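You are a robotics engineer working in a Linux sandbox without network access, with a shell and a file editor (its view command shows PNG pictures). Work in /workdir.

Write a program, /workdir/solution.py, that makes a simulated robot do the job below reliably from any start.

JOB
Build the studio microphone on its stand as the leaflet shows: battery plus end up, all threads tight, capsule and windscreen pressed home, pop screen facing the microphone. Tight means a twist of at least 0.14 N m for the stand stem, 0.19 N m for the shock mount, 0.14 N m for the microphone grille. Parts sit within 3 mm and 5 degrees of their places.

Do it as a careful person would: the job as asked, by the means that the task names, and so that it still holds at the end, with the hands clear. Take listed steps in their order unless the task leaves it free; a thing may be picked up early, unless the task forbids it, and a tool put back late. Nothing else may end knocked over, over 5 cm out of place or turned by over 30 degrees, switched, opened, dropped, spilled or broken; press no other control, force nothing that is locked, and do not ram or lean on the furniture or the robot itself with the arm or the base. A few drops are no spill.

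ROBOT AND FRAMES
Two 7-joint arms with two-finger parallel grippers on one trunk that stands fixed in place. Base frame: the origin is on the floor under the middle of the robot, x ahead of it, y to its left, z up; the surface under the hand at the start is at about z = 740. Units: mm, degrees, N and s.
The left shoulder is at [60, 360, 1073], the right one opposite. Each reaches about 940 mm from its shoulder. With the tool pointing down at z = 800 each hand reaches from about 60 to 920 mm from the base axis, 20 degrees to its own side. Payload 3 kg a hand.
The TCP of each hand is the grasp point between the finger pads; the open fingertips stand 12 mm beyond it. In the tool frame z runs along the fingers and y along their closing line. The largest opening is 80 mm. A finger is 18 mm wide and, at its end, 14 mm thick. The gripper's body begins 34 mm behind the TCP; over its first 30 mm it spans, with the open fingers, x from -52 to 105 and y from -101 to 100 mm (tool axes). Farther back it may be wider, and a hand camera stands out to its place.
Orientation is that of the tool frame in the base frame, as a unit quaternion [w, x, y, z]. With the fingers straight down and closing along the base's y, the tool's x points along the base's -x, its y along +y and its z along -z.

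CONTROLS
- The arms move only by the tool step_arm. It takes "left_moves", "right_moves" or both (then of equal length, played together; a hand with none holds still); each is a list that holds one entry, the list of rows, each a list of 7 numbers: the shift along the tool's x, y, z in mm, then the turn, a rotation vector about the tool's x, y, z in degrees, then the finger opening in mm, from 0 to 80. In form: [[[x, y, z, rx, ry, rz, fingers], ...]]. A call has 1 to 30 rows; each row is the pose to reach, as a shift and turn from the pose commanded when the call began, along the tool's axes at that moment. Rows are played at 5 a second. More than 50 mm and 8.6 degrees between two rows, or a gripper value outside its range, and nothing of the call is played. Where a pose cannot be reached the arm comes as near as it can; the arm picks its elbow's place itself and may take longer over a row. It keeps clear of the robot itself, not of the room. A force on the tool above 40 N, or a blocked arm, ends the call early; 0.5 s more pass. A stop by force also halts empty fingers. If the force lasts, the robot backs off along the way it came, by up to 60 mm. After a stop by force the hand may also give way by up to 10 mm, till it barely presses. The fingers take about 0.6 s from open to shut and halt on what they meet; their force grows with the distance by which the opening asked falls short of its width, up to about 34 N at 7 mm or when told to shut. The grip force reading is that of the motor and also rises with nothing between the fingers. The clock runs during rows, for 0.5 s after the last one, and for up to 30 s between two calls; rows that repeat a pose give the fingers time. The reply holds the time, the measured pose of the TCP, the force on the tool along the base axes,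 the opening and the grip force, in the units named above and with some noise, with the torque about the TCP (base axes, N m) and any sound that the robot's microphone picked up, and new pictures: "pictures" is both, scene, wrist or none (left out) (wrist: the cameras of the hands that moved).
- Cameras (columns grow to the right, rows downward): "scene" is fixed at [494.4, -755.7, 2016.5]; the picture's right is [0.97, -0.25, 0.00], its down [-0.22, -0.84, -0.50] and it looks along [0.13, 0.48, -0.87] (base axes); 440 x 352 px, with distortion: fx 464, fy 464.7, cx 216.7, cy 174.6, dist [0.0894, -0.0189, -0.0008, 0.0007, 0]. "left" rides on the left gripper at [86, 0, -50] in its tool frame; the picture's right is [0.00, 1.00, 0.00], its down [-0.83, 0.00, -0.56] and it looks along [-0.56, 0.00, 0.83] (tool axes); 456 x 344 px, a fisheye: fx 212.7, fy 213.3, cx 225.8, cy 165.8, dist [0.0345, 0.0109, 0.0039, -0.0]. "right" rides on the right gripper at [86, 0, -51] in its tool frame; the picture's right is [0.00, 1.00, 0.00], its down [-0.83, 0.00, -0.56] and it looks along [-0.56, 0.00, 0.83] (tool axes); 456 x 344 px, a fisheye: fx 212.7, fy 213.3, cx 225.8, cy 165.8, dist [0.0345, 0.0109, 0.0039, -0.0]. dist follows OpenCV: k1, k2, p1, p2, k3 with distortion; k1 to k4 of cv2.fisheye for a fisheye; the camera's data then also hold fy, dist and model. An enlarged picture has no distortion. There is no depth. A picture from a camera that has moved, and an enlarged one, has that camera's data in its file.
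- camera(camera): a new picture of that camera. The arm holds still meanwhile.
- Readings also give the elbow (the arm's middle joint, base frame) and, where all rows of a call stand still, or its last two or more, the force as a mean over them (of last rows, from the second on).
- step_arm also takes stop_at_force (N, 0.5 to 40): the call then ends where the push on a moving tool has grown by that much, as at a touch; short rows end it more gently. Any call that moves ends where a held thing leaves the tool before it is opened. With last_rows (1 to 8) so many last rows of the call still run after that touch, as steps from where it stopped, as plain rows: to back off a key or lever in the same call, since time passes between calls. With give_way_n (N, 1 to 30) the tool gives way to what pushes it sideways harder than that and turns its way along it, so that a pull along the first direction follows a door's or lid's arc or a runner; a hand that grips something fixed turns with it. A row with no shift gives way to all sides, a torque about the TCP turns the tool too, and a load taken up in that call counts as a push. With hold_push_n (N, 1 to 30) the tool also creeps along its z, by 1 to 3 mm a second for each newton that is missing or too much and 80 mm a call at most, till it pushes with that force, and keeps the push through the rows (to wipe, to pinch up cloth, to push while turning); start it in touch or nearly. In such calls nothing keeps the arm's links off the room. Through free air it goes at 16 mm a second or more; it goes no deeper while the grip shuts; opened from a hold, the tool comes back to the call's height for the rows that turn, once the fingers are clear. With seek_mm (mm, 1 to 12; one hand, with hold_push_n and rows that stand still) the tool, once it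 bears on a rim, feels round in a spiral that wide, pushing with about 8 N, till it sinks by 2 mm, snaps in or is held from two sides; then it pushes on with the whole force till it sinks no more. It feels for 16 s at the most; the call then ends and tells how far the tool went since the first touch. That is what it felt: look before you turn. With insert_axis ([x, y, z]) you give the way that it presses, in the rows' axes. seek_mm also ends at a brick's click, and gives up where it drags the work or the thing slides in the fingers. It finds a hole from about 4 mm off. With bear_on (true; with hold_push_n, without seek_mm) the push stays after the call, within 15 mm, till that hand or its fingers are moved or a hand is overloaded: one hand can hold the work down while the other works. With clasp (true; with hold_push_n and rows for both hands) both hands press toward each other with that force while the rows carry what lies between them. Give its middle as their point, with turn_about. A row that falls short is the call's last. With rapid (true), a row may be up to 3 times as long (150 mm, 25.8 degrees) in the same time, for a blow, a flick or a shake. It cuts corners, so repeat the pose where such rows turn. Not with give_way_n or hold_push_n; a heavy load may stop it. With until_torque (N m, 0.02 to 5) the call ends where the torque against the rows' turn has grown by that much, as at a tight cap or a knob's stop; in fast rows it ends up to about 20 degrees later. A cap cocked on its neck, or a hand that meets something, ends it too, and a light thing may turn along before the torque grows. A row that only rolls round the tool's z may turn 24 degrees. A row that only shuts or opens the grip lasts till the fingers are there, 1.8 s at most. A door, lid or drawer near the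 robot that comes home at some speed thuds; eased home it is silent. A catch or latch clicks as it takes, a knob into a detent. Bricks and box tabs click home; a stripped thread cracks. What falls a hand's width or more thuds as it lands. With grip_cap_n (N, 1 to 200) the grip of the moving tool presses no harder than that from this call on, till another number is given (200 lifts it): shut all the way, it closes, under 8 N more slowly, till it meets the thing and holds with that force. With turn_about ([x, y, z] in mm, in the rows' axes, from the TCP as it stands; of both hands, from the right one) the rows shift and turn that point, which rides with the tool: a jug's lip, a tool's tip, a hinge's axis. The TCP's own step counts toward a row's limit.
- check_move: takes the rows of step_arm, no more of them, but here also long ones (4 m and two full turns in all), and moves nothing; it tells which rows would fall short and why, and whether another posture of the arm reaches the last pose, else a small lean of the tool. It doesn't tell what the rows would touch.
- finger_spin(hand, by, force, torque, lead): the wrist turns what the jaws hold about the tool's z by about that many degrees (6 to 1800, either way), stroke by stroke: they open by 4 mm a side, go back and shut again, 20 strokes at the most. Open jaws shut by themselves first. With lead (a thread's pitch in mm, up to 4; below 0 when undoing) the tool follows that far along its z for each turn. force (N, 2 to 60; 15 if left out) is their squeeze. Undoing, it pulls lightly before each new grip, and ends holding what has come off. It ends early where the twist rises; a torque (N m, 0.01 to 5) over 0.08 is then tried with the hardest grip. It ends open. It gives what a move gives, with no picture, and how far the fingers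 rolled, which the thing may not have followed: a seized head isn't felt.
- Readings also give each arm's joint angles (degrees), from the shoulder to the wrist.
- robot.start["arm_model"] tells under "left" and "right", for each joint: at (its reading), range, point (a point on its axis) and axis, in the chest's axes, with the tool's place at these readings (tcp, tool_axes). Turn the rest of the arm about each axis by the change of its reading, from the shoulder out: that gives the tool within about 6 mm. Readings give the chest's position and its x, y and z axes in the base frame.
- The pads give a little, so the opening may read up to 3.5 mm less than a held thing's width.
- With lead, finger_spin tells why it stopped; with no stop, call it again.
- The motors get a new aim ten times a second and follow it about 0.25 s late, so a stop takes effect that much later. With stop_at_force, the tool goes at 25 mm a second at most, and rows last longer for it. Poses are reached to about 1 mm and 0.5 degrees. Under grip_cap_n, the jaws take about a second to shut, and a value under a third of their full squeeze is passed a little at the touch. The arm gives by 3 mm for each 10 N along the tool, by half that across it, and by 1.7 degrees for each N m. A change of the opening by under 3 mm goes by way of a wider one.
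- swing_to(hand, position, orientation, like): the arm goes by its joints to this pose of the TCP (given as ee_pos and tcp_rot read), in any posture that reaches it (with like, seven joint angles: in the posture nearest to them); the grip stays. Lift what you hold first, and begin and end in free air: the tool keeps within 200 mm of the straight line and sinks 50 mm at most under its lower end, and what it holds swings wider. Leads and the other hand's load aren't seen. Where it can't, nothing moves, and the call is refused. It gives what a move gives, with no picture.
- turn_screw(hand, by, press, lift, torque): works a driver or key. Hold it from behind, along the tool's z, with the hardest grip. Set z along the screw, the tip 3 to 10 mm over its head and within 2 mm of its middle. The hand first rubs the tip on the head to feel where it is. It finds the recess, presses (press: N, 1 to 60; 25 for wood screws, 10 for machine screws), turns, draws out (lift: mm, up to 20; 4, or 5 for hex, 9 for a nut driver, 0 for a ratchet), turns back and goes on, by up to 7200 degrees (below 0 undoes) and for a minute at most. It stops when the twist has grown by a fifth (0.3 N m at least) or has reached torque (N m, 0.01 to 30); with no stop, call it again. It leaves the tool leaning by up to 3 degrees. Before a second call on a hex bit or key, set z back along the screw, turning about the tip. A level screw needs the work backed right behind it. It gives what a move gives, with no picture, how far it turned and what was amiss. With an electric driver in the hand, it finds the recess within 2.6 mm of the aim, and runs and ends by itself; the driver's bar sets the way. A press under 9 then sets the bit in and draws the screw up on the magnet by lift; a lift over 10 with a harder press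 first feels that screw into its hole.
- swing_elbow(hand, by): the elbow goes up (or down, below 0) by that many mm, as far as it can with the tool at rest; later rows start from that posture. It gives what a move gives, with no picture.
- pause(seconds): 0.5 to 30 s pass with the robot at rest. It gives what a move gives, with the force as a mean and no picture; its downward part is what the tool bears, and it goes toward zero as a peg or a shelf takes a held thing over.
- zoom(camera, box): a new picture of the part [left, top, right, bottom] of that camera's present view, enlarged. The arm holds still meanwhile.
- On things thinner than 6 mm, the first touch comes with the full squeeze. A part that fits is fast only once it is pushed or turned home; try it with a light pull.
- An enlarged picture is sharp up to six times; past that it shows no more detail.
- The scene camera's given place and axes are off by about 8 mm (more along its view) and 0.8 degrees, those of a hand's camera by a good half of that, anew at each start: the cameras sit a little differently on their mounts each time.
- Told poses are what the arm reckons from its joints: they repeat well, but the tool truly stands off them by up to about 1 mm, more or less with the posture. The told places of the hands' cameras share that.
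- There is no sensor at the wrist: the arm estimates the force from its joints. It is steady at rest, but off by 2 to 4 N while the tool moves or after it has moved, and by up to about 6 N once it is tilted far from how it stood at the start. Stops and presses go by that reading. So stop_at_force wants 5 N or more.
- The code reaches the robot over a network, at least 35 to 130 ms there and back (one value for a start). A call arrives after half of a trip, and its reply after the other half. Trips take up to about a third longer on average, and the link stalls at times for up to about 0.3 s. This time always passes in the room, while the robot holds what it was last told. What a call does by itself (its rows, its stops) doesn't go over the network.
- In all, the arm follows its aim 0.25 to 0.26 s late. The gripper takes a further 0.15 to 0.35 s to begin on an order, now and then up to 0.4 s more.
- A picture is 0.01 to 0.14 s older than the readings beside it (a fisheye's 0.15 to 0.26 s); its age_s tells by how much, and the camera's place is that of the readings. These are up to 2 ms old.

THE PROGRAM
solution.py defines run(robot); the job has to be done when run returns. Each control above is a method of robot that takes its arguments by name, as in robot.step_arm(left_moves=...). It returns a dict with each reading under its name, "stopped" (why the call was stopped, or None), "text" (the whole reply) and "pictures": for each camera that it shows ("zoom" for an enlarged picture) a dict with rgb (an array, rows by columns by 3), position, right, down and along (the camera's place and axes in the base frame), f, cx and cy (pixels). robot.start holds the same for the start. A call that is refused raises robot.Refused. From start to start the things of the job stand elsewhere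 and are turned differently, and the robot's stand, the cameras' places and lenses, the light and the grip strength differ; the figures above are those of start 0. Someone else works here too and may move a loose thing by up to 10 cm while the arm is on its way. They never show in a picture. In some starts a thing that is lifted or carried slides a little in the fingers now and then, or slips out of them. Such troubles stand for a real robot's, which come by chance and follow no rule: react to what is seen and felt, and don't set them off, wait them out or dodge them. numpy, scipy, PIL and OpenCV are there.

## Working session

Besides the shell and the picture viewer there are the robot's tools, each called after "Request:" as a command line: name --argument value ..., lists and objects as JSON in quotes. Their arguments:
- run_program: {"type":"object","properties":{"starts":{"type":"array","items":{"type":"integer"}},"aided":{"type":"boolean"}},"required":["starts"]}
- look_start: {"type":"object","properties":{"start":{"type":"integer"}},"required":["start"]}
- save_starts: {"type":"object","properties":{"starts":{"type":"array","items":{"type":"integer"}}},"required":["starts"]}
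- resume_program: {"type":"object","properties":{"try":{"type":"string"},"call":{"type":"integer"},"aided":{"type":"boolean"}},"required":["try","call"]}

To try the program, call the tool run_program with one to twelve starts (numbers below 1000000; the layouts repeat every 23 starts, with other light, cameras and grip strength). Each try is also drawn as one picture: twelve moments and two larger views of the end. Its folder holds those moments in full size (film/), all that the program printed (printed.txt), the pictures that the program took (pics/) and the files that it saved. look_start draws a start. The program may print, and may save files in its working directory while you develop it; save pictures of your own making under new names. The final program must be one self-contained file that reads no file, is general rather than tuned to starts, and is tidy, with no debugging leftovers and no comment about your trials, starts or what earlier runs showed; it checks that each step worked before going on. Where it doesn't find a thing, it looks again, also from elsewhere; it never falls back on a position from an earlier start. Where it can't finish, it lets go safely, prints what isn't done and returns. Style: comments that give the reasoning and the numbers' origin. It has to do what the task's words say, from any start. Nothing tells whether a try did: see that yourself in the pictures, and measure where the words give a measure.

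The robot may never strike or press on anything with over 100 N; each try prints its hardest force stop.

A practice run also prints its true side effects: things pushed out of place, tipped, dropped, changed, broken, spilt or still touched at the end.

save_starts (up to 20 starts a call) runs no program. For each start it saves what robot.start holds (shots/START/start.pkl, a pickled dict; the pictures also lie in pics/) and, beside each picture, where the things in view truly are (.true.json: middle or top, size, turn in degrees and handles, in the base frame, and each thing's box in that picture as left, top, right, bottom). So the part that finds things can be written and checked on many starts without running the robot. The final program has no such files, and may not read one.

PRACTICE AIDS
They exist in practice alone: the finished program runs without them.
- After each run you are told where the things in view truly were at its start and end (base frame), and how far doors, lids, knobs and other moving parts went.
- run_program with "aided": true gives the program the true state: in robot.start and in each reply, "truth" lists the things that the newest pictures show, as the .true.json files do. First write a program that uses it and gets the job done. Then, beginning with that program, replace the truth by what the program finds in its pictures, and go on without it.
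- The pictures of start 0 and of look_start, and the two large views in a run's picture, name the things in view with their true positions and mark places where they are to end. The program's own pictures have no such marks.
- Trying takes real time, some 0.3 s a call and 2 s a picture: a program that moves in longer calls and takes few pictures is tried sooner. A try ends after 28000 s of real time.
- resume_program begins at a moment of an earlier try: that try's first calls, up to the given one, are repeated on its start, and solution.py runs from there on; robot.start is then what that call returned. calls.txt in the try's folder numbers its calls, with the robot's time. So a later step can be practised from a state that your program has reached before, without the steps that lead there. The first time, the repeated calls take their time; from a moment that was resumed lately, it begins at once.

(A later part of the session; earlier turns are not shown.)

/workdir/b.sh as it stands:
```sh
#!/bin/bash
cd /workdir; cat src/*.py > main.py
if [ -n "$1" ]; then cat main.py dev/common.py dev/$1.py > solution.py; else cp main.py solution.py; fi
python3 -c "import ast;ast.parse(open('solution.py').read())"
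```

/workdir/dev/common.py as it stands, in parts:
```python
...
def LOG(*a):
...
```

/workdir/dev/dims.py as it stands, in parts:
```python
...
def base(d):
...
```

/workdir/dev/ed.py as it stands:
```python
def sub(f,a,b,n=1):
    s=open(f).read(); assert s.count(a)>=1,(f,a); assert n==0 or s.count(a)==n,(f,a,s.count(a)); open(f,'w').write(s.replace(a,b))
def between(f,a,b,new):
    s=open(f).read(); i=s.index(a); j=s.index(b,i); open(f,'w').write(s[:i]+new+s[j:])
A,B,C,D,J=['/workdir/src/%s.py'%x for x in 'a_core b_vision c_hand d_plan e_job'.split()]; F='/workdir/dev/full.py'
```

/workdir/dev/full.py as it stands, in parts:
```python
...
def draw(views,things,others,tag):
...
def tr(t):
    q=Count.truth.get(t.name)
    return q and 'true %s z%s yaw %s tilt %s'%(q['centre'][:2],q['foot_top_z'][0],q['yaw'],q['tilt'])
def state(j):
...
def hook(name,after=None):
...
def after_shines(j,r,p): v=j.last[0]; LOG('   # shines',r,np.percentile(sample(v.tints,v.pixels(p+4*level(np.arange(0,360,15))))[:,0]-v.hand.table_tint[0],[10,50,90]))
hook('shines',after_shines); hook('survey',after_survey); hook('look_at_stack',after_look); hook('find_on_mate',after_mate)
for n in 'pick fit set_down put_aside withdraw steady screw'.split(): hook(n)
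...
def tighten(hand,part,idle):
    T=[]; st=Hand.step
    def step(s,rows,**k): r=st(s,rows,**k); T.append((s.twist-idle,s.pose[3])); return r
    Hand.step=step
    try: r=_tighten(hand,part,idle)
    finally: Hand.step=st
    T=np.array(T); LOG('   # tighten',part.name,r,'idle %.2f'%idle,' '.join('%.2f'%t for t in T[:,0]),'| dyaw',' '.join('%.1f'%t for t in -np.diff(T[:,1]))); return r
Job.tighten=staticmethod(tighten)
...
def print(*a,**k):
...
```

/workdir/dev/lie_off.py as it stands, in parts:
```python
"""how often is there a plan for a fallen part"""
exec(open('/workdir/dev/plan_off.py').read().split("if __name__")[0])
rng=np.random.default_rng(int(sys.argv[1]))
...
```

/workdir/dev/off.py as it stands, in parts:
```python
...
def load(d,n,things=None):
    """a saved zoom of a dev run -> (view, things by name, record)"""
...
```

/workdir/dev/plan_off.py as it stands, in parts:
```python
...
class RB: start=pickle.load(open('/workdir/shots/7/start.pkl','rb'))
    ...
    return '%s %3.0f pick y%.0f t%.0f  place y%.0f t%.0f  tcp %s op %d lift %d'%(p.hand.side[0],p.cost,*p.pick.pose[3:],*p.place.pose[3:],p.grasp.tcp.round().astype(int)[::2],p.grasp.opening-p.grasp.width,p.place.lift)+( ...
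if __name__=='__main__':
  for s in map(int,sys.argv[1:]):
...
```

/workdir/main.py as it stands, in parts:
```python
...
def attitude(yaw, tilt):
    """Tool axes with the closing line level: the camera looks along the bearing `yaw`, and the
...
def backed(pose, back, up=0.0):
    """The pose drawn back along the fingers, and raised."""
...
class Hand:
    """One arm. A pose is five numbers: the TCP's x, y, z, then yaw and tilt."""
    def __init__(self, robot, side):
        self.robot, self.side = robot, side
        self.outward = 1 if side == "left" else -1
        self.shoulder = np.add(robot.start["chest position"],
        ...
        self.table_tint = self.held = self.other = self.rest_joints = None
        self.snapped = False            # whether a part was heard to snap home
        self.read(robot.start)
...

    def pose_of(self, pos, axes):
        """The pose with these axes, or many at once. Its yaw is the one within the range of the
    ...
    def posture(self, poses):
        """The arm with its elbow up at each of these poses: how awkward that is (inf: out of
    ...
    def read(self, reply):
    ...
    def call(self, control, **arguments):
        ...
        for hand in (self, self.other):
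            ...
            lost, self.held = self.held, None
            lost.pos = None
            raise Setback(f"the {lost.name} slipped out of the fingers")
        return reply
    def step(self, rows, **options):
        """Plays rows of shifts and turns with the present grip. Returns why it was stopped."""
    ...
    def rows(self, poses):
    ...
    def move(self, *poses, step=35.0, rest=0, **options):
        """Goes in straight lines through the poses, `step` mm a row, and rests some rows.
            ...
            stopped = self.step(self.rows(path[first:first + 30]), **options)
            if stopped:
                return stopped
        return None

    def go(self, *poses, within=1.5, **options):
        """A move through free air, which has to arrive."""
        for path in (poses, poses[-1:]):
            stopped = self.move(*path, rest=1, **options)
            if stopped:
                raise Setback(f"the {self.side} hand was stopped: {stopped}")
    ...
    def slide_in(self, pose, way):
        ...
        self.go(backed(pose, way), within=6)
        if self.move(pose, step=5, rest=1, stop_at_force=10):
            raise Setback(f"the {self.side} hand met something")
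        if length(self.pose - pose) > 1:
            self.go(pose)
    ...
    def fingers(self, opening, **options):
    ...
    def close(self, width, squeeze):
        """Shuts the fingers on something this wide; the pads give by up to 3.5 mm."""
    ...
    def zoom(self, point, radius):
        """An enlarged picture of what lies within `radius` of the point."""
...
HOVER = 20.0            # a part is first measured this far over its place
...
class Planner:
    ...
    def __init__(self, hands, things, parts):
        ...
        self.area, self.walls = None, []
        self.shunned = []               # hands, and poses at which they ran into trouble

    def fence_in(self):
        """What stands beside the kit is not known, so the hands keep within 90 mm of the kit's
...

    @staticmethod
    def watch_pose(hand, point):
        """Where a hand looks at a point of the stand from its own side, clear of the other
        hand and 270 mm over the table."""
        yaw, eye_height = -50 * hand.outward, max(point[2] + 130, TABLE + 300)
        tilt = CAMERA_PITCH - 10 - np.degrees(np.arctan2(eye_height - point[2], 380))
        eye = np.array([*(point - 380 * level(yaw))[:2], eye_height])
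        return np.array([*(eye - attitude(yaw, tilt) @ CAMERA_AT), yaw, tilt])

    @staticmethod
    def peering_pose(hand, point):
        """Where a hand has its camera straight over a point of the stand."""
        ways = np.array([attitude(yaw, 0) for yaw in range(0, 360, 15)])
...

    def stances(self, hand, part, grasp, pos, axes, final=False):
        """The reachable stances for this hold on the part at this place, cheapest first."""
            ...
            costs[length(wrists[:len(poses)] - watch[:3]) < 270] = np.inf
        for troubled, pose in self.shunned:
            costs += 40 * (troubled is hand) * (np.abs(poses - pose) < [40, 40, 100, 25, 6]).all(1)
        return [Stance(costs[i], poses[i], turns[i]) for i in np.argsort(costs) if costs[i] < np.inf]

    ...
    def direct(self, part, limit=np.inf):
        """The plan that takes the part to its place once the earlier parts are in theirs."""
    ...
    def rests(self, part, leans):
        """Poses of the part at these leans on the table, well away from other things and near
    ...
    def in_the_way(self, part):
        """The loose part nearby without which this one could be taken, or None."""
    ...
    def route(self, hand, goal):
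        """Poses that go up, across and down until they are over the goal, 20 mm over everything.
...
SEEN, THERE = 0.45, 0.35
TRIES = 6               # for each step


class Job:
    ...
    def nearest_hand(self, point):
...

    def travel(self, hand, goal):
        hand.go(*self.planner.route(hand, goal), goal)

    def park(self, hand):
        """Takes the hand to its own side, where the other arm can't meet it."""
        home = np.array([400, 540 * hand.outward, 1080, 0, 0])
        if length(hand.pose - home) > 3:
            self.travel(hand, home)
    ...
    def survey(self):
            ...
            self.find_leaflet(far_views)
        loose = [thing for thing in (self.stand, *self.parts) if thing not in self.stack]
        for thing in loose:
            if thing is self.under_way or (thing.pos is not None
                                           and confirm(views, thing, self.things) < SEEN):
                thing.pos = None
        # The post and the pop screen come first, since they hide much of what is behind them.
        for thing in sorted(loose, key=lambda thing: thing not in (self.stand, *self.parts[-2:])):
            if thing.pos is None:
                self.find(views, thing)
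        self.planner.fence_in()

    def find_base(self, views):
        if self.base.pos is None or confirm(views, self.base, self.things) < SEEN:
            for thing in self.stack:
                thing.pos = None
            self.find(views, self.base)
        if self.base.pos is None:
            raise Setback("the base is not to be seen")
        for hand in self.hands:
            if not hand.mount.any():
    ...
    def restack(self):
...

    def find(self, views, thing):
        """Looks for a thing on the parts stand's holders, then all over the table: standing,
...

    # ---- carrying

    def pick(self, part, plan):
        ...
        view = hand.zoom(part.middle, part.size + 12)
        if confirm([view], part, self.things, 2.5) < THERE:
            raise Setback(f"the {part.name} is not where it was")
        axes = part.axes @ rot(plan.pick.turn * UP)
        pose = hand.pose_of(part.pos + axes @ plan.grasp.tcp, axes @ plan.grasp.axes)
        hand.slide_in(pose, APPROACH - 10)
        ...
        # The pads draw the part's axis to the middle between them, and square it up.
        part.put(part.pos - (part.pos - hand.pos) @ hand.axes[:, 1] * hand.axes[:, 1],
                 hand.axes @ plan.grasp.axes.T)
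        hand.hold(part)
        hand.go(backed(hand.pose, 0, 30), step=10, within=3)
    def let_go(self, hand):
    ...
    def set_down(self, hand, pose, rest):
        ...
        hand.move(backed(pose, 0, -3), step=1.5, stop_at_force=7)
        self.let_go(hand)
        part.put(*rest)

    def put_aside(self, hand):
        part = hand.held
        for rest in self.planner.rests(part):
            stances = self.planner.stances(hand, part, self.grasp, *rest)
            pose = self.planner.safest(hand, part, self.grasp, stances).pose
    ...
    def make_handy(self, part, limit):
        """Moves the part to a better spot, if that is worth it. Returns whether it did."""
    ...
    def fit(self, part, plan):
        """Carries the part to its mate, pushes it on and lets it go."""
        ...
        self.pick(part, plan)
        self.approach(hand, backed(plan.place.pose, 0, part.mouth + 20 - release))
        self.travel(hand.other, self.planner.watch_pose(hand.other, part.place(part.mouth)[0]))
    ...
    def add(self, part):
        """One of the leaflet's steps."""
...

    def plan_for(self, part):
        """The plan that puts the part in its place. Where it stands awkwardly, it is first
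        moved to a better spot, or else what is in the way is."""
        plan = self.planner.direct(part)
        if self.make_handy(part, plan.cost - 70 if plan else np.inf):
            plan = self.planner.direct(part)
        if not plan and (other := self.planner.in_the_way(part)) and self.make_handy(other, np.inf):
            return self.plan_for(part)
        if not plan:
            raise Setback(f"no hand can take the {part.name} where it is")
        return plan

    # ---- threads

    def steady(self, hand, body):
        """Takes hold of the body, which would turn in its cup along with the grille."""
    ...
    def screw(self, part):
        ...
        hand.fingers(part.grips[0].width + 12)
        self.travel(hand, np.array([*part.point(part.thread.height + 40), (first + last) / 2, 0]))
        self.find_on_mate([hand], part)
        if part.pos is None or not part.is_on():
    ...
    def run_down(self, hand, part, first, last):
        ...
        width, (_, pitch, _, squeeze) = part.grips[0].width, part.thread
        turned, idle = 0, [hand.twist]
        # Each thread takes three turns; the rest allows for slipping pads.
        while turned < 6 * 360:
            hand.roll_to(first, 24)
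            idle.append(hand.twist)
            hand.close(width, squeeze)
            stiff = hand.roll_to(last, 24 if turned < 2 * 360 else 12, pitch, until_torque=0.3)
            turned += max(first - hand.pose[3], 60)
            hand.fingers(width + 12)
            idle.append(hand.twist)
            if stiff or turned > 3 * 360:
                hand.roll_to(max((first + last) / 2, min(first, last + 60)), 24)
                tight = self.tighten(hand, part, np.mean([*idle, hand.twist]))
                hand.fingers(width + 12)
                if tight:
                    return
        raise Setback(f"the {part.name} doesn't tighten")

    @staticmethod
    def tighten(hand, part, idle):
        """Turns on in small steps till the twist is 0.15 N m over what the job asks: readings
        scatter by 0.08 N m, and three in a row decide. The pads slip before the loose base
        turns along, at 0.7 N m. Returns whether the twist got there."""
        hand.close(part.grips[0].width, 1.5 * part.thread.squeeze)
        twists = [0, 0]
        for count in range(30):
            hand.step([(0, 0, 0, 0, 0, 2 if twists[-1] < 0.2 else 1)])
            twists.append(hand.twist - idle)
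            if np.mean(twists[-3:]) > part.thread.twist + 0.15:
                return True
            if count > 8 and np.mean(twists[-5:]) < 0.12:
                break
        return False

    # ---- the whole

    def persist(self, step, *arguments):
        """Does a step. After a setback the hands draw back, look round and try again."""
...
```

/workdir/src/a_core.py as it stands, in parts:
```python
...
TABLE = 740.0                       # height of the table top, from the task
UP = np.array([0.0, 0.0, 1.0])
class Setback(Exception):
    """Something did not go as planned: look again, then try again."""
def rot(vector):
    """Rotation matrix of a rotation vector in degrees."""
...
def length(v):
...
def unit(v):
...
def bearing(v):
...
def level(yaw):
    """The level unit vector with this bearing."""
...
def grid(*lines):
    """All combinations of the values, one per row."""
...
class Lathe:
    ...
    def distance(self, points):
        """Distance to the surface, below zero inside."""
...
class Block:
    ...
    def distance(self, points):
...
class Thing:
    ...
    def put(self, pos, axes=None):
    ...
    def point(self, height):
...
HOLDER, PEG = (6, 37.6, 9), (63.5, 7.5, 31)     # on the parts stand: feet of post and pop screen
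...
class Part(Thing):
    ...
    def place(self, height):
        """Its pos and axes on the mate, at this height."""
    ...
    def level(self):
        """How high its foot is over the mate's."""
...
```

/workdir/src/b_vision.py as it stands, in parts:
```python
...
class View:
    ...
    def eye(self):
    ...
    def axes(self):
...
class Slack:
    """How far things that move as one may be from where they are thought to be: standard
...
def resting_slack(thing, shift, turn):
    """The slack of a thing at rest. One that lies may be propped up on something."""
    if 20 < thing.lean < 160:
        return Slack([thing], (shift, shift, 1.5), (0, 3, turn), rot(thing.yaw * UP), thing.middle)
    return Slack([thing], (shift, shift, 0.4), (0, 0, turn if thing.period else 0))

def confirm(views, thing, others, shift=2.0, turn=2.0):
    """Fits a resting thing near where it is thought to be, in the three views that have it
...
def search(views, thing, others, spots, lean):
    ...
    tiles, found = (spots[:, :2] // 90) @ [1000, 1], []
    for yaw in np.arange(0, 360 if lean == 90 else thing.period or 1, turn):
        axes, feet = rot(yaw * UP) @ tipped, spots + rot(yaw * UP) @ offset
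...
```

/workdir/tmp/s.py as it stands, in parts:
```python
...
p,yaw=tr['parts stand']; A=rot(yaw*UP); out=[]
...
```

```bash
cd /workdir && cat > /tmp/e.py <<'E'
exec(open('/workdir/dev/ed.py').read())
sub(B,'''    if 20 < thing.lean < 160:
        return Slack([thing], (shift, shift, 1.5), (0, 3, turn), rot(thing.yaw * UP), thing.middle)
''','''    if 3 < thing.lean < 177:
        return Slack([thing], (shift, shift, 1.5), (0, 3, turn), rot(thing.yaw * UP), thing.middle)
''')
sub(B,'''np.arange(0, 360 if lean == 90 else thing.period or 1, turn)''','''np.arange(0, 360 if lean % 180 else thing.period or 1, turn)''')
sub(C,'''            lost.pos = None
''','''            lost.pos, lost.fallen = None, True
''')
sub(D,'''    def stances(self''','''    @staticmethod
    def viewpoints(hand, spot):
        """Three upright poses from which the camera sees a spot on the table from nearby and
        from different sides. Upright, the tool reaches some 780 mm from the shoulder."""
        poses, inward = [], bearing(hand.shoulder - spot)
        for side in (75, 0, -90):
            way = (spot + 90 * level(inward + side * hand.outward) - hand.shoulder) * [1, 1, 0]
            tcp = np.array([*(hand.shoulder + unit(way) * min(length(way), 770))[:2], TABLE + 130])
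            poses.append(hand.pose_of(tcp, attitude(bearing(spot - tcp), 0)))
        return poses

    def stances(self''')
between(J,'''        loose = [thing for thing in (self.stand''','''    def find_base(''','''        loose = [thing for thing in (self.stand, *self.parts) if thing not in self.stack]
        for thing in loose:
            if thing is self.under_way or (thing.pos is not None
                                           and confirm(views, thing, self.things) < SEEN):
                thing.pos = None
        # The post and the pop screen come first, since they hide much of what is behind them.
        lost = sorted((thing for thing in loose if thing.pos is None),
                      key=lambda thing: thing not in (self.stand, *self.parts[-2:]))
        for thing in lost:
            self.find(views, thing)
        # From up here the ways in which a part may have fallen look much alike.
        unsure = {part: self.likely_spots(views, part) for part in lost
                  if part in self.parts and (part.pos is None or part.fallen or part in self.doubted)}
        self.planner.fence_in()
        for part, spots in unsure.items():
            any(self.inspect(part, spot) for spot in spots)
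        self.planner.fence_in()

''')
between(J,'''    def find(self''','''    # ---- carrying''','''    def spots(self, thing, low=(510, -640), high=(1000, 640)):
        """Where a thing may rest: on the table, the parts stand or the base."""
        spots = grid(*map(np.arange, low, high, [max(4, thing.size / 12)] * 2), [TABLE])
        for plate, top in ((self.stand, 9), (self.base, 16)):
            if plate is not thing and plate.pos is not None:
                spots[plate.distance(spots + 5 * UP) < 0, 2] += top
        return spots

    def find(self, views, thing):
        """Looks for a thing that stands on its holder of the parts stand, or anywhere else."""
        holder = dict(zip(self.parts[-2:], (HOLDER, PEG))).get(thing)
        if holder and self.stand.pos is not None:
            thing.put(self.stand.pos + self.stand.axes @ holder, self.stand.axes)
            if confirm(views, thing, self.things, 1.0, 1.0) > 0.4:
                return
        support, *pose = search(views, thing, self.things, self.spots(thing), 0)
        if support > SEEN:
            thing.put(*pose)

    def likely_spots(self, views, part):
        """Where a part seems to be, resting in any way, the likeliest spot first."""
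        standing, spots = (part.pos, part.axes), []
        fits = [search(views, part, self.things, self.spots(part), lean) for lean in part.leans if lean]
        if standing[0] is not None:
            part.put(*standing)
            fits.append((confirm(views, part, self.things), *standing))
        fits = sorted((fit for fit in fits if fit[0] > 0.25), key=lambda fit: -fit[0])
        for _, *pose in fits:
            part.put(*pose)
            if all(length(part.middle - spot) > 40 for spot in spots):
                spots.append(part.middle)
        if fits:
            part.put(*fits[0][1:])
        return spots

    def inspect(self, part, spot):
        """Finds from nearby how a part rests at about this spot. Returns whether it is there."""
        hand, views = self.nearest_hand(spot), []
        self.park(hand.other)
        hand.fingers(80)
        for pose in self.planner.viewpoints(hand, spot):
            hand.go(*self.planner.route(hand, pose), within=20)
            views.append(hand.zoom(spot, part.size + 45))
        spots, fits = self.spots(part, spot[:2] - 40, spot[:2] + 40), [(SEEN, None, np.eye(3))]
        # Failing the usual ways, it may be propped up on something.
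        for lean in (0, *part.leans, 75, 105, 60, 120, 15, 30, 45, 135, 150, 165):
            usual = lean in part.leans and part.fallen
            if usual or max(fit[0] for fit in fits) < 0.7:
                fits.append(search(views, part, self.things, spots, lean))
        _, part.pos, part.axes = max(fits, key=lambda fit: fit[0])
        part.fallen = part.pos is None or part.lean > 5
        return part.pos is not None

''')
sub(J,'''        for lean in (0, *part.leans, 75, 105, 60, 120, 15, 30, 45, 135, 150, 165):''','''        for lean in dict.fromkeys((0, *part.leans, 75, 105, 60, 120, 15, 30, 45, 135, 150, 165)):''')
sub(J,'''        if confirm([view], part, self.things, 2.5) < THERE:
            raise Setback''','''        if confirm([view], part, self.things, 2.5) < THERE:
            self.doubted.add(part)
            part.pos = None
            raise Setback''')
sub(J,'''        part.put(part.pos - (part.pos - hand.pos) @ hand.axes[:, 1] * hand.axes[:, 1],
                 hand.axes @ plan.grasp.axes.T)
''','''        axes, across = hand.axes @ plan.grasp.axes.T, hand.axes[:, 1]
        taken = part.point(plan.grasp.tcp[2]) + axes[:, :2] @ plan.grasp.tcp[:2]
        part.put(taken - (taken - hand.pos) @ across * across - axes @ plan.grasp.tcp, axes)
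''')
sub(J,'''        self.let_go(hand)
        part.put(*rest)
''','''        self.let_go(hand)
        part.put(*rest)
        part.fallen = part.lean > 5
        if part.fallen and not self.inspect(part, part.middle):
            raise Setback(f"the {part.name} has rolled away")
''')
sub(J,'''        for rest in self.planner.rests(part):
            stances''','''        for rest in itertools.chain(*self.planner.rests(part, (0, 90)),
                                    *self.planner.rests(part, (105, 75, 180, 120, 60))):
            stances''')
sub(J,'''backed(plan.place.pose, 0, part.mouth + 20 - release)''','''backed(plan.place.pose, 0, part.mouth + HOVER - release)''')
between(J,'''    def plan_for(''','''    # ---- threads''','''    def plan_for(self, part):
        """The plan that puts the part in its place. Where it rests awkwardly, it is first moved
        to a better spot or turned over, or else what is in the way is moved."""
        for _ in range(5):
            plan = self.planner.direct(part)
            if self.make_handy(part, plan.cost - 70 if plan else np.inf):
                continue
            if plan:
                return plan
            other = self.planner.in_the_way(part)
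            if not other or not self.make_handy(other, np.inf):
                break
        raise Setback(f"no hand can take the {part.name} where it is")

''')
sub(C,'''            if stopped:
                raise Setback(f"the {self.side} hand was stopped: {stopped}")
            if length((self.pose - poses[-1]) * [1, 1, 1, 0.7, 0.7]) < within:
                return
        if length(self.pose - poses[-1]) > 2 * within:
            raise Setback(f"the {self.side} hand falls short of its goal")
''','''            if stopped:
                self.troubles.append(poses[-1])
                raise Setback(f"the {self.side} hand was stopped: {stopped}")
            if length((self.pose - poses[-1]) * [1, 1, 1, 0.7, 0.7]) < within:
                return
        if length(self.pose - poses[-1]) > 2 * within:
            self.troubles.append(poses[-1])
            raise Setback(f"the {self.side} hand falls short of its goal")
''')
sub(C,'''        if self.move(pose, step=5, rest=1, stop_at_force=10):
''','''        if self.move(pose, step=5, rest=1, stop_at_force=10):
            self.troubles.append(pose)
''')
sub(C,'''        self.snapped = False ''','''        self.troubles = []              # poses that it failed to get to
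        self.snapped = False ''')
sub(D,'''        self.shunned = []               # hands, and poses at which they ran into trouble
''','')
sub(D,'''        for troubled, pose in self.shunned:
            costs += 40 * (troubled is hand) * (np.abs(poses - pose) < [40, 40, 100, 25, 6]).all(1)
''','''        for pose in hand.troubles:
            costs += 40 * (np.abs(poses - pose) < [60, 60, 100, 30, 6]).all(1)
''')
sub(J,'''        turned, idle = 0, [hand.twist]
''','''        turned, idle, firm = 0, [hand.twist], 1.6 * squeeze
''')
sub(J,'''                tight = self.tighten(hand, part, np.mean([*idle, hand.twist]))
                hand.fingers(width + 12)
                if tight:
                    return
''','''                idle.append(hand.twist)
                hand.close(width, firm)
                twist = self.tighten(hand, part, np.mean(idle))
                hand.fingers(width + 12)
                if twist > part.thread.twist + MARGIN:
                    return
                # Where the twist rose and then stayed, the pads were slipping.
                firm *= 1.25 if twist > 0.2 else 1
''')
between(J,'''    def tighten(hand''','''    # ---- the whole''','''    def tighten(hand, part, idle):
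        """Turns on in small steps till the twist is well over what the job asks, or is plainly
        not rising. Returns its highest mean over three readings. The pads slip before the
        loose base turns along, at 0.7 N m."""
        twists, highest = [0, 0], 0
        for count in range(30):
            hand.step([(0, 0, 0, 0, 0, 2 if twists[-1] < 0.2 else 1)])
            twists.append(hand.twist - idle)
            highest = max(highest, np.mean(twists[-3:]))
            if highest > part.thread.twist + MARGIN or (count > 8 and np.mean(twists[-5:]) < 0.12):
                break
        return highest

''')
sub(J,'''TRIES = 6               # for each step
''','''MARGIN = 0.15           # on a thread's twist, whose readings scatter by 0.08 N m
TRIES = 6               # for each step
''')
sub(J,'''        self.travel(hand, np.array([*part.point(part.thread.height + 40), (first + last) / 2, 0]))
''','''        self.travel(hand, np.array([*part.point(part.thread.height + 36), (first + last) / 2, 0]), 8)
''')
sub(J,'''    def travel(self, hand, goal):
        hand.go(*self.planner.route(hand, goal), goal)
''','''    def travel(self, hand, goal, within=3):
        hand.go(*self.planner.route(hand, goal), goal, within=within)
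''')
sub(J,'''        if length(hand.pose - home) > 3:''','''        if length(hand.pose - home) > 7:''')
sub(F,"LOG('   # tighten',part.name,r,","LOG('   # tighten',part.name,r>part.thread.twist+MARGIN,")
sub(F,"hook('shines',","""def after_inspect(j,r,p,spot):
    LOG('   # inspect',p.name,r,'spot',spot,*(('middle',p.middle,'lean %.0f yaw %.0f'%(p.lean,p.yaw),draw(LASTV[0],[p],j.things,'inspect')) if r else ()),tr(p))
LASTV=[None]; _search=search
def search(views,thing,others,spots,lean):
    t0=time.process_time(); r=_search(views,thing,others,spots,lean); LASTV[0]=views
    if sys._getframe(1).f_code.co_name!='find' or JOB[0].surveys>1: LOG('   # search',thing.name,len(views),lean,'%.2f'%r[0],r[1],'%.0fs'%(time.process_time()-t0),[v.n for v in views[:1]])
    return r
hook('inspect',after_inspect); hook('shines',""")
sub(F,"return q and 'true %s z%s yaw %s tilt %s'%(q['centre'][:2],","return q and 'true %s z%s yaw %s tilt %s'%(q['centre'],")
E
python3 /tmp/e.py && ./b.sh && python3 - <<'E'
import pickle
q=pickle.load(open('/workdir/runs/036_start5/v/0153.pkl','rb')); print(q['truth']['shock mount']); print(q['truth']['post'])
E
```

```text
{'name': 'shock mount', 'centre': [715.0, 127.0, 766.0], 'size': [59.0, 59.0, 50.0], 'yaw': -152.0, 'tilt': 43, 'foot_top_z': [721.0, 811.0]}
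{'name': 'square post', 'centre': [849.0, -338.0, 819.0], 'size': [10.0, 10.0, 140.0], 'yaw': -90.0, 'tilt': 0, 'foot_top_z': [749.0, 889.0]}
```

```bash
cd /workdir && cat > dev/drops.py <<'E'
exec(open('/workdir/dev/full.py').read())
E
cat dev/full.py > /dev/null; cat > dev/drops_tail.py <<'E'

# ---- dev: lets parts fall on purpose, to practise the recovery
DROP={}; SHARE=0.7
_step=Hand.step
def step(self,rows,**k):
    p=self.held
    if p and DROP.get(p.name) and len(rows)>7 and not k:
        n=max(3,int(DROP.pop(p.name)*len(rows))); R=[[float(v) for v in (*r,self.grip if i<n-2 else min(80,self.width+8))] for i,r in enumerate(rows[:n+1])]
        self.held=None; self.call('step_arm',**{self.side+'_moves':[R]}); self.grip=R[-1][-1]; LOG('>> DROP',p.name,'from',p.pos,'at',self.pos)
        p.pos,p.fallen=None,True; raise Setback('the %s was let fall'%p.name)
    return _step(self,rows,**k)
Hand.step=step
def build(self):
    rng=np.random.default_rng(int(abs(self.robot.start['left_ee_pos'][0])*1000))
    for i,p in enumerate(self.parts):
        if rng.random()<(SHARE if i>2 else SHARE*.6): DROP[p.name]=rng.uniform(.2,.75)
    LOG('>> DROPS',DROP); keep=dict(DROP); DROP.clear(); awkward=self.persist(self.take_stock); gone=[]
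    for part in self.parts:
        if part.mate in gone: gone.append(part); continue
        awkward=[o for o in awkward if o is not part and not self.persist(self.make_handy,o,np.inf)]
        if part.name in keep: DROP[part.name]=keep[part.name]
        try: self.persist(self.add,part)
        except Setback:
            print('SKIPPED',part.name); gone.append(part); self.under_way=None; self.planner.parts=self.parts=[p for p in self.parts if p is not part]; continue
        self.stack.append(part); self.restack(); print('in place:',part.name)
    for h in self.hands: self.persist(self.park,h)
Job.build=build; TRIES=4
E
cat > b.sh <<'E'
#!/bin/bash
cd /workdir; cat src/*.py > main.py
if [ -n "$1" ]; then cat main.py dev/common.py > solution.py; for t in "$@"; do cat dev/$t.py >> solution.py; done; else cp main.py solution.py; fi
python3 -c "import ast;ast.parse(open('solution.py').read())"
E
rm dev/drops.py; mv dev/drops_tail.py dev/drops.py
cat > /tmp/t.py <<'E'
exec(open('/workdir/dev/plan_off.py').read().split("if __name__")[0])
j=Job(RB); d='/workdir/runs/036_start5'; K=(j.base,j.stand,j.leaflet,j.parts)
vs=[load(d,n,K)[0] for n in (127,129,131,133,136,138,140,142)]
m=j.parts[1]; m.pos=None; j.stack.append(j.parts[0]); j.planner.fence_in()
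t0=time.time(); j.find(vs,m); print(m.pos,time.time()-t0); print(j.likely_spots(vs,m),m.lean,m.yaw,m.middle,time.time()-t0)
for spot in (m.middle,np.array([900,0,750.]),np.array([560,300,750.]),np.array([880,-330,750.])):
    h=j.nearest_hand(spot)
    for p in j.planner.viewpoints(h,spot): r=j.planner.route(h,p); print(h.side,p,r[-1],h.posture(r[-1:])[0])
v,_,q=load(d,153,K); 
for lean in (0,43,90,180,75,30): t0=time.time(); r=search([v],m,j.things,j.spots(m,(675,87),(755,167)),lean); print(lean,r[:2],time.time()-t0)
E
python3 /tmp/t.py
```

```text
[713.08 134.04 739.97] 12.877441883087158
[array([715.91, 127.26, 764.58])] 42.302462002804894 -261.20116548535873 [715.91 127.26 764.58] 75.68577432632446
left [664.9   53.12 870.    55.47   0.  ] [664.9   53.12 896.39  55.47   0.  ] [8.24]
left [631.09 157.35 870.   -19.53   0.  ] [631.09 157.35 905.18 -19.53   0.  ] [0.]
left [ 746.    212.08  870.   -109.53    0.  ] [ 746.    212.08  883.19 -109.53    0.  ] [9.74]
left [735.04 -10.71 870.     3.72   0.  ] [735.04 -10.71 887.59   3.72   0.  ] [3.25]
left [767.86  56.62 870.   -23.2    0.  ] [767.86  56.62 889.19 -23.2    0.  ] [0.]
left [794.18 127.46 870.   -50.3    0.  ] [794.18 127.46 889.19 -50.3    0.  ] [3.27]
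left [526.53 216.46 870.    68.17   0.  ] [526.53 216.46 891.11  68.17   0.  ] [8.53]
left [470.64 310.71 870.    -6.83   0.  ] [470.64 310.71 922.77  -6.83   0.  ] [0.]
left [570.71 389.36 870.   -96.83   0.  ] [570.71 389.36 894.   -96.83   0.  ] [10.01]
right [ 821.98 -248.6   870.    -54.52    0.  ] [ 821.98 -248.6   929.88  -54.52    0.  ] [6.28]
right [ 790.06 -333.3   870.      2.1     0.  ] [ 790.06 -333.3   929.88    2.1     0.  ] [0.]
right [ 828.07 -415.92  870.     58.85    0.  ] [ 828.07 -415.92  929.88   58.85    0.  ] [6.3]
0 (np.float64(0.29262446474090964), array([715.3 , 135.02, 740.22])) 1.3766968250274658
43 (np.float64(0.8574607087635346), array([716.88, 109.53, 747.26])) 4.539675235748291
90 (np.float64(0.3300050259435134), array([686.33, 133.42, 769.09])) 3.949674129486084
180 (np.float64(0.2800558732891432), array([713.21, 140.01, 789.71])) 1.263012409210205
75 (np.float64(0.3256672522309297), array([687.98, 129.67, 763.99])) 4.20977258682251
30 (np.float64(0.5223250565371959), array([717.94, 112.36, 745.33])) 4.165993690490723
```

```bash
cd /workdir && ./b.sh full drops
```

```text
(no output)
```

Request:
run_program --starts '[6,8,10,12]' --aided true

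```text
start 6: the program ran to its end; ended at 1727 s after 807 calls; force stops 0; side effects: none; picture: runs/037_start6/film.png
truly, at the start (base frame, mm): microphone body middle [611.0, -44.0, 797.0], turned -98.0 degrees; name cube middle [624.0, 155.0, 755.0], turned 93.0 degrees; green battery middle [838.0, -94.0, 765.0], turned -31.0 degrees; orange channel ring middle [753.0, 226.0, 744.0], turned -20.0 degrees; square post middle [782.0, -238.0, 819.0], turned -59.0 degrees; pop screen middle [787.0, -304.0, 824.0], turned -59.0 degrees; stand stem middle [613.0, 252.0, 765.0], turned 109.0 degrees; shock mount middle [630.0, 365.0, 765.0], turned -168.0 degrees; microphone capsule middle [628.0, 11.0, 756.0], turned -54.0 degrees; microphone grille middle [736.0, 293.0, 765.0], turned -104.0 degrees; red windscreen middle [827.0, 258.0, 767.0], turned 94.0 degrees; microphone parts stand middle [747.0, -253.0, 764.0], turned -59.0 degrees
truly, at the end (base frame, mm): microphone body middle [739.0, -1.0, 875.0], turned -109.0 degrees; name cube middle [739.0, -1.0, 865.0], turned 91.0 degrees; green battery middle [805.0, -124.0, 747.0], turned 116.0 degrees; orange channel ring middle [739.0, -1.0, 920.0], turned -52.0 degrees; square post middle [739.0, -75.0, 826.0], turned 0.0 degrees; pop screen middle [739.0, -75.0, 931.0], turned -90.0 degrees; stand stem middle [739.0, 0.0, 786.0], turned 68.0 degrees; shock mount middle [739.0, 0.0, 825.0], turned 92.0 degrees; microphone capsule middle [739.0, -1.0, 941.0], turned 46.0 degrees; microphone grille middle [739.0, -1.0, 950.0], turned -145.0 degrees; red windscreen middle [739.0, 0.0, 965.0], turned 118.0 degrees; brass collar middle [680.0, -565.0, 749.0], turned -90.0 degrees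; top bush middle [680.0, -665.0, 748.0], turned -90.0 degrees
setback: the stem was let fall
in place: stem
in place: shock mount
setback: the body was let fall
in place: body
in place: name cube
setback: the battery was let fall
in place: battery
setback: the ring was let fall
in place: ring
setback: the capsule was let fall
in place: capsule
setback: the grille was let fall
in place: grille
setback: the windscreen was let fall
in place: windscreen
in place: post
in place: pop screen

start 8: the program ran to its end; ended at 1794 s after 767 calls; force stops 0; side effects: none; picture: runs/037_start8/film.png
truly, at the start (base frame, mm): microphone body middle [630.0, -181.0, 797.0], turned -86.0 degrees; name cube middle [634.0, 277.0, 755.0], turned 56.0 degrees; green battery middle [564.0, -418.0, 765.0], turned 126.0 degrees; orange channel ring middle [679.0, 180.0, 744.0], turned -26.0 degrees; square post middle [810.0, -314.0, 819.0], turned -80.0 degrees; pop screen middle [790.0, -376.0, 824.0], turned -80.0 degrees; stand stem middle [728.0, 308.0, 765.0], turned 35.0 degrees; shock mount middle [640.0, 371.0, 765.0], turned -86.0 degrees; microphone capsule middle [841.0, -29.0, 756.0], turned -63.0 degrees; microphone grille middle [812.0, 279.0, 765.0], turned 159.0 degrees; red windscreen middle [605.0, -42.0, 767.0], turned 68.0 degrees; microphone parts stand middle [772.0, -314.0, 764.0], turned -80.0 degrees; microphone stand base middle [740.0, -25.0, 760.0], turned -90.0 degrees; clear tube middle [780.0, -525.0, 815.0], turned -90.0 degrees; brass collar middle [680.0, -565.0, 749.0], turned -90.0 degrees
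truly, at the end (base frame, mm): microphone body middle [740.0, 1.0, 875.0], turned -80.0 degrees; name cube middle [740.0, 1.0, 865.0], turned 90.0 degrees; green battery middle [654.0, -171.0, 747.0], turned 177.0 degrees; orange channel ring middle [741.0, 1.0, 920.0], turned -48.0 degrees; square post middle [740.0, -74.0, 826.0], turned 0.0 degrees; pop screen middle [738.0, -195.0, 747.0], turned 27.0 degrees; stand stem middle [739.0, 1.0, 786.0], turned 0.0 degrees; shock mount middle [739.0, 1.0, 825.0], turned 165.0 degrees; microphone capsule middle [740.0, 1.0, 941.0], turned 176.0 degrees; microphone grille middle [825.0, -86.0, 761.0], turned 28.0 degrees; red windscreen middle [605.0, -42.0, 767.0], turned 68.0 degrees; brass collar middle [680.0, -565.0, 749.0], turned -90.0 degrees
in place: stem
setback: the shock mount slipped out of the fingers
setback: the shock mount slipped out of the fingers
in place: shock mount
in place: body
setback: the name cube was let fall
in place: name cube
setback: the battery was let fall
in place: battery
in place: ring
in place: capsule
setback: the grille was let fall
setback: no hand can take the grille where it is
setback: no hand can take the grille where it is
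setback: no hand can take the grille where it is
SKIPPED grille
in place: post
setback: the pop screen was let fall
setback: no hand can take the pop screen where it is
setback: no hand can take the pop screen where it is
setback: no hand can take the pop screen where it is
SKIPPED pop screen

start 10: the program ran to its end; ended at 3161 s after 1286 calls; force stops 0; side effects: none; picture: runs/037_start10/film.png
truly, at the start (base frame, mm): microphone body middle [652.0, -377.0, 797.0], turned -166.0 degrees; name cube middle [830.0, 220.0, 755.0], turned -21.0 degrees; green battery middle [868.0, -217.0, 765.0], turned -4.0 degrees; orange channel ring middle [591.0, 241.0, 744.0], turned -85.0 degrees; square post middle [740.0, -196.0, 819.0], turned -90.0 degrees; pop screen middle [710.0, -254.0, 824.0], turned -90.0 degrees; stand stem middle [768.0, 362.0, 765.0], turned -116.0 degrees; shock mount middle [672.0, 369.0, 765.0], turned -133.0 degrees; microphone capsule middle [605.0, -27.0, 756.0], turned -114.0 degrees; microphone grille middle [652.0, 271.0, 765.0], turned -18.0 degrees; red windscreen middle [609.0, 72.0, 767.0], turned -106.0 degrees; microphone stand base middle [740.0, 75.0, 760.0], turned -90.0 degrees; microphone parts stand middle [703.0, -190.0, 764.0], turned -90.0 degrees; brass collar middle [680.0, -465.0, 749.0], turned -90.0 degrees; clear tube middle [780.0, -425.0, 815.0], turned -90.0 degrees; top bush middle [680.0, -565.0, 748.0], turned -90.0 degrees
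truly, at the end (base frame, mm): microphone body middle [740.0, 100.0, 875.0], turned -66.0 degrees; name cube middle [740.0, 100.0, 865.0], turned 0.0 degrees; green battery middle [822.0, 12.0, 754.0], turned 77.0 degrees; orange channel ring middle [740.0, 99.0, 920.0], turned -119.0 degrees; square post middle [740.0, 25.0, 826.0], turned 90.0 degrees; pop screen middle [740.0, 25.0, 931.0], turned 90.0 degrees; stand stem middle [740.0, 100.0, 786.0], turned -155.0 degrees; shock mount middle [740.0, 100.0, 825.0], turned 90.0 degrees; microphone capsule middle [740.0, 99.0, 941.0], turned -41.0 degrees; microphone grille middle [740.0, 99.0, 950.0], turned 113.0 degrees; red windscreen middle [740.0, 99.0, 965.0], turned -97.0 degrees; top bush middle [680.0, -565.0, 748.0], turned -90.0 degrees; brass collar middle [680.0, -465.0, 749.0], turned -90.0 degrees
in place: stem
setback: the shock mount was let fall
in place: shock mount
in place: body
setback: the name cube slipped out of the fingers
setback: the name cube was let fall
in place: name cube
setback: the battery was let fall
setback: no hand can take the battery where it is
setback: no hand can take the battery where it is
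setback: no hand can take the battery where it is
SKIPPED battery
setback: the ring was let fall
in place: ring
setback: the capsule was let fall
in place: capsule
setback: the grille was let fall
in place: grille
setback: the windscreen was let fall
setback: the windscreen is not where it was
in place: windscreen
setback: the post was let fall
setback: no hand can take the post where it is
in place: post
setback: the pop screen was let fall
setback: the right hand met something
setback: row 1 steps farther than a row can; nothing moved
in place: pop screen

start 12: the program ran to its end; ended at 2344 s after 968 calls; force stops 0; side effects: none; picture: runs/037_start12/film.png
truly, at the start (base frame, mm): microphone body middle [882.0, -97.0, 797.0], turned -100.0 degrees; name cube middle [645.0, 85.0, 755.0], turned 75.0 degrees; green battery middle [773.0, -103.0, 765.0], turned 170.0 degrees; orange channel ring middle [654.0, 321.0, 744.0], turned -98.0 degrees; square post middle [741.0, -232.0, 819.0], turned -80.0 degrees; pop screen middle [721.0, -294.0, 824.0], turned -80.0 degrees; stand stem middle [845.0, 278.0, 765.0], turned 101.0 degrees; shock mount middle [801.0, 203.0, 765.0], turned -12.0 degrees; microphone capsule middle [678.0, -70.0, 756.0], turned 46.0 degrees; microphone grille middle [743.0, 367.0, 765.0], turned 22.0 degrees; red windscreen middle [718.0, 168.0, 767.0], turned 1.0 degrees; microphone parts stand middle [703.0, -232.0, 764.0], turned -80.0 degrees
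truly, at the end (base frame, mm): microphone body middle [790.0, 50.0, 875.0], turned -83.0 degrees; name cube middle [790.0, 50.0, 865.0], turned 91.0 degrees; green battery middle [781.0, -96.0, 747.0], turned 175.0 degrees; orange channel ring middle [794.0, 128.0, 744.0], turned -165.0 degrees; square post middle [790.0, -25.0, 826.0], turned -180.0 degrees; pop screen middle [757.0, -308.0, 766.0], turned 140.0 degrees; stand stem middle [790.0, 50.0, 786.0], turned 66.0 degrees; shock mount middle [790.0, 50.0, 825.0], turned -29.0 degrees; microphone capsule middle [790.0, 50.0, 941.0], turned 38.0 degrees; microphone grille middle [790.0, 50.0, 950.0], turned 65.0 degrees; red windscreen middle [790.0, 50.0, 965.0], turned -40.0 degrees
in place: stem
setback: the shock mount was let fall
in place: shock mount
in place: body
setback: the name cube was let fall
in place: name cube
setback: the battery was let fall
in place: battery
setback: the ring was let fall
setback: no hand can take the ring where it is
setback: no hand can take the ring where it is
setback: no hand can take the ring where it is
SKIPPED ring
in place: capsule
setback: the grille was let fall
in place: grille
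setback: the windscreen was let fall
in place: windscreen
setback: the post was let fall
in place: post
setback: the pop screen was let fall
setback: the right hand falls short of its goal
setback: the fingers shut to 0.0 mm, not 16.7
setback: the fingers shut to 0.0 mm, not 16.7
SKIPPED pop screen
```

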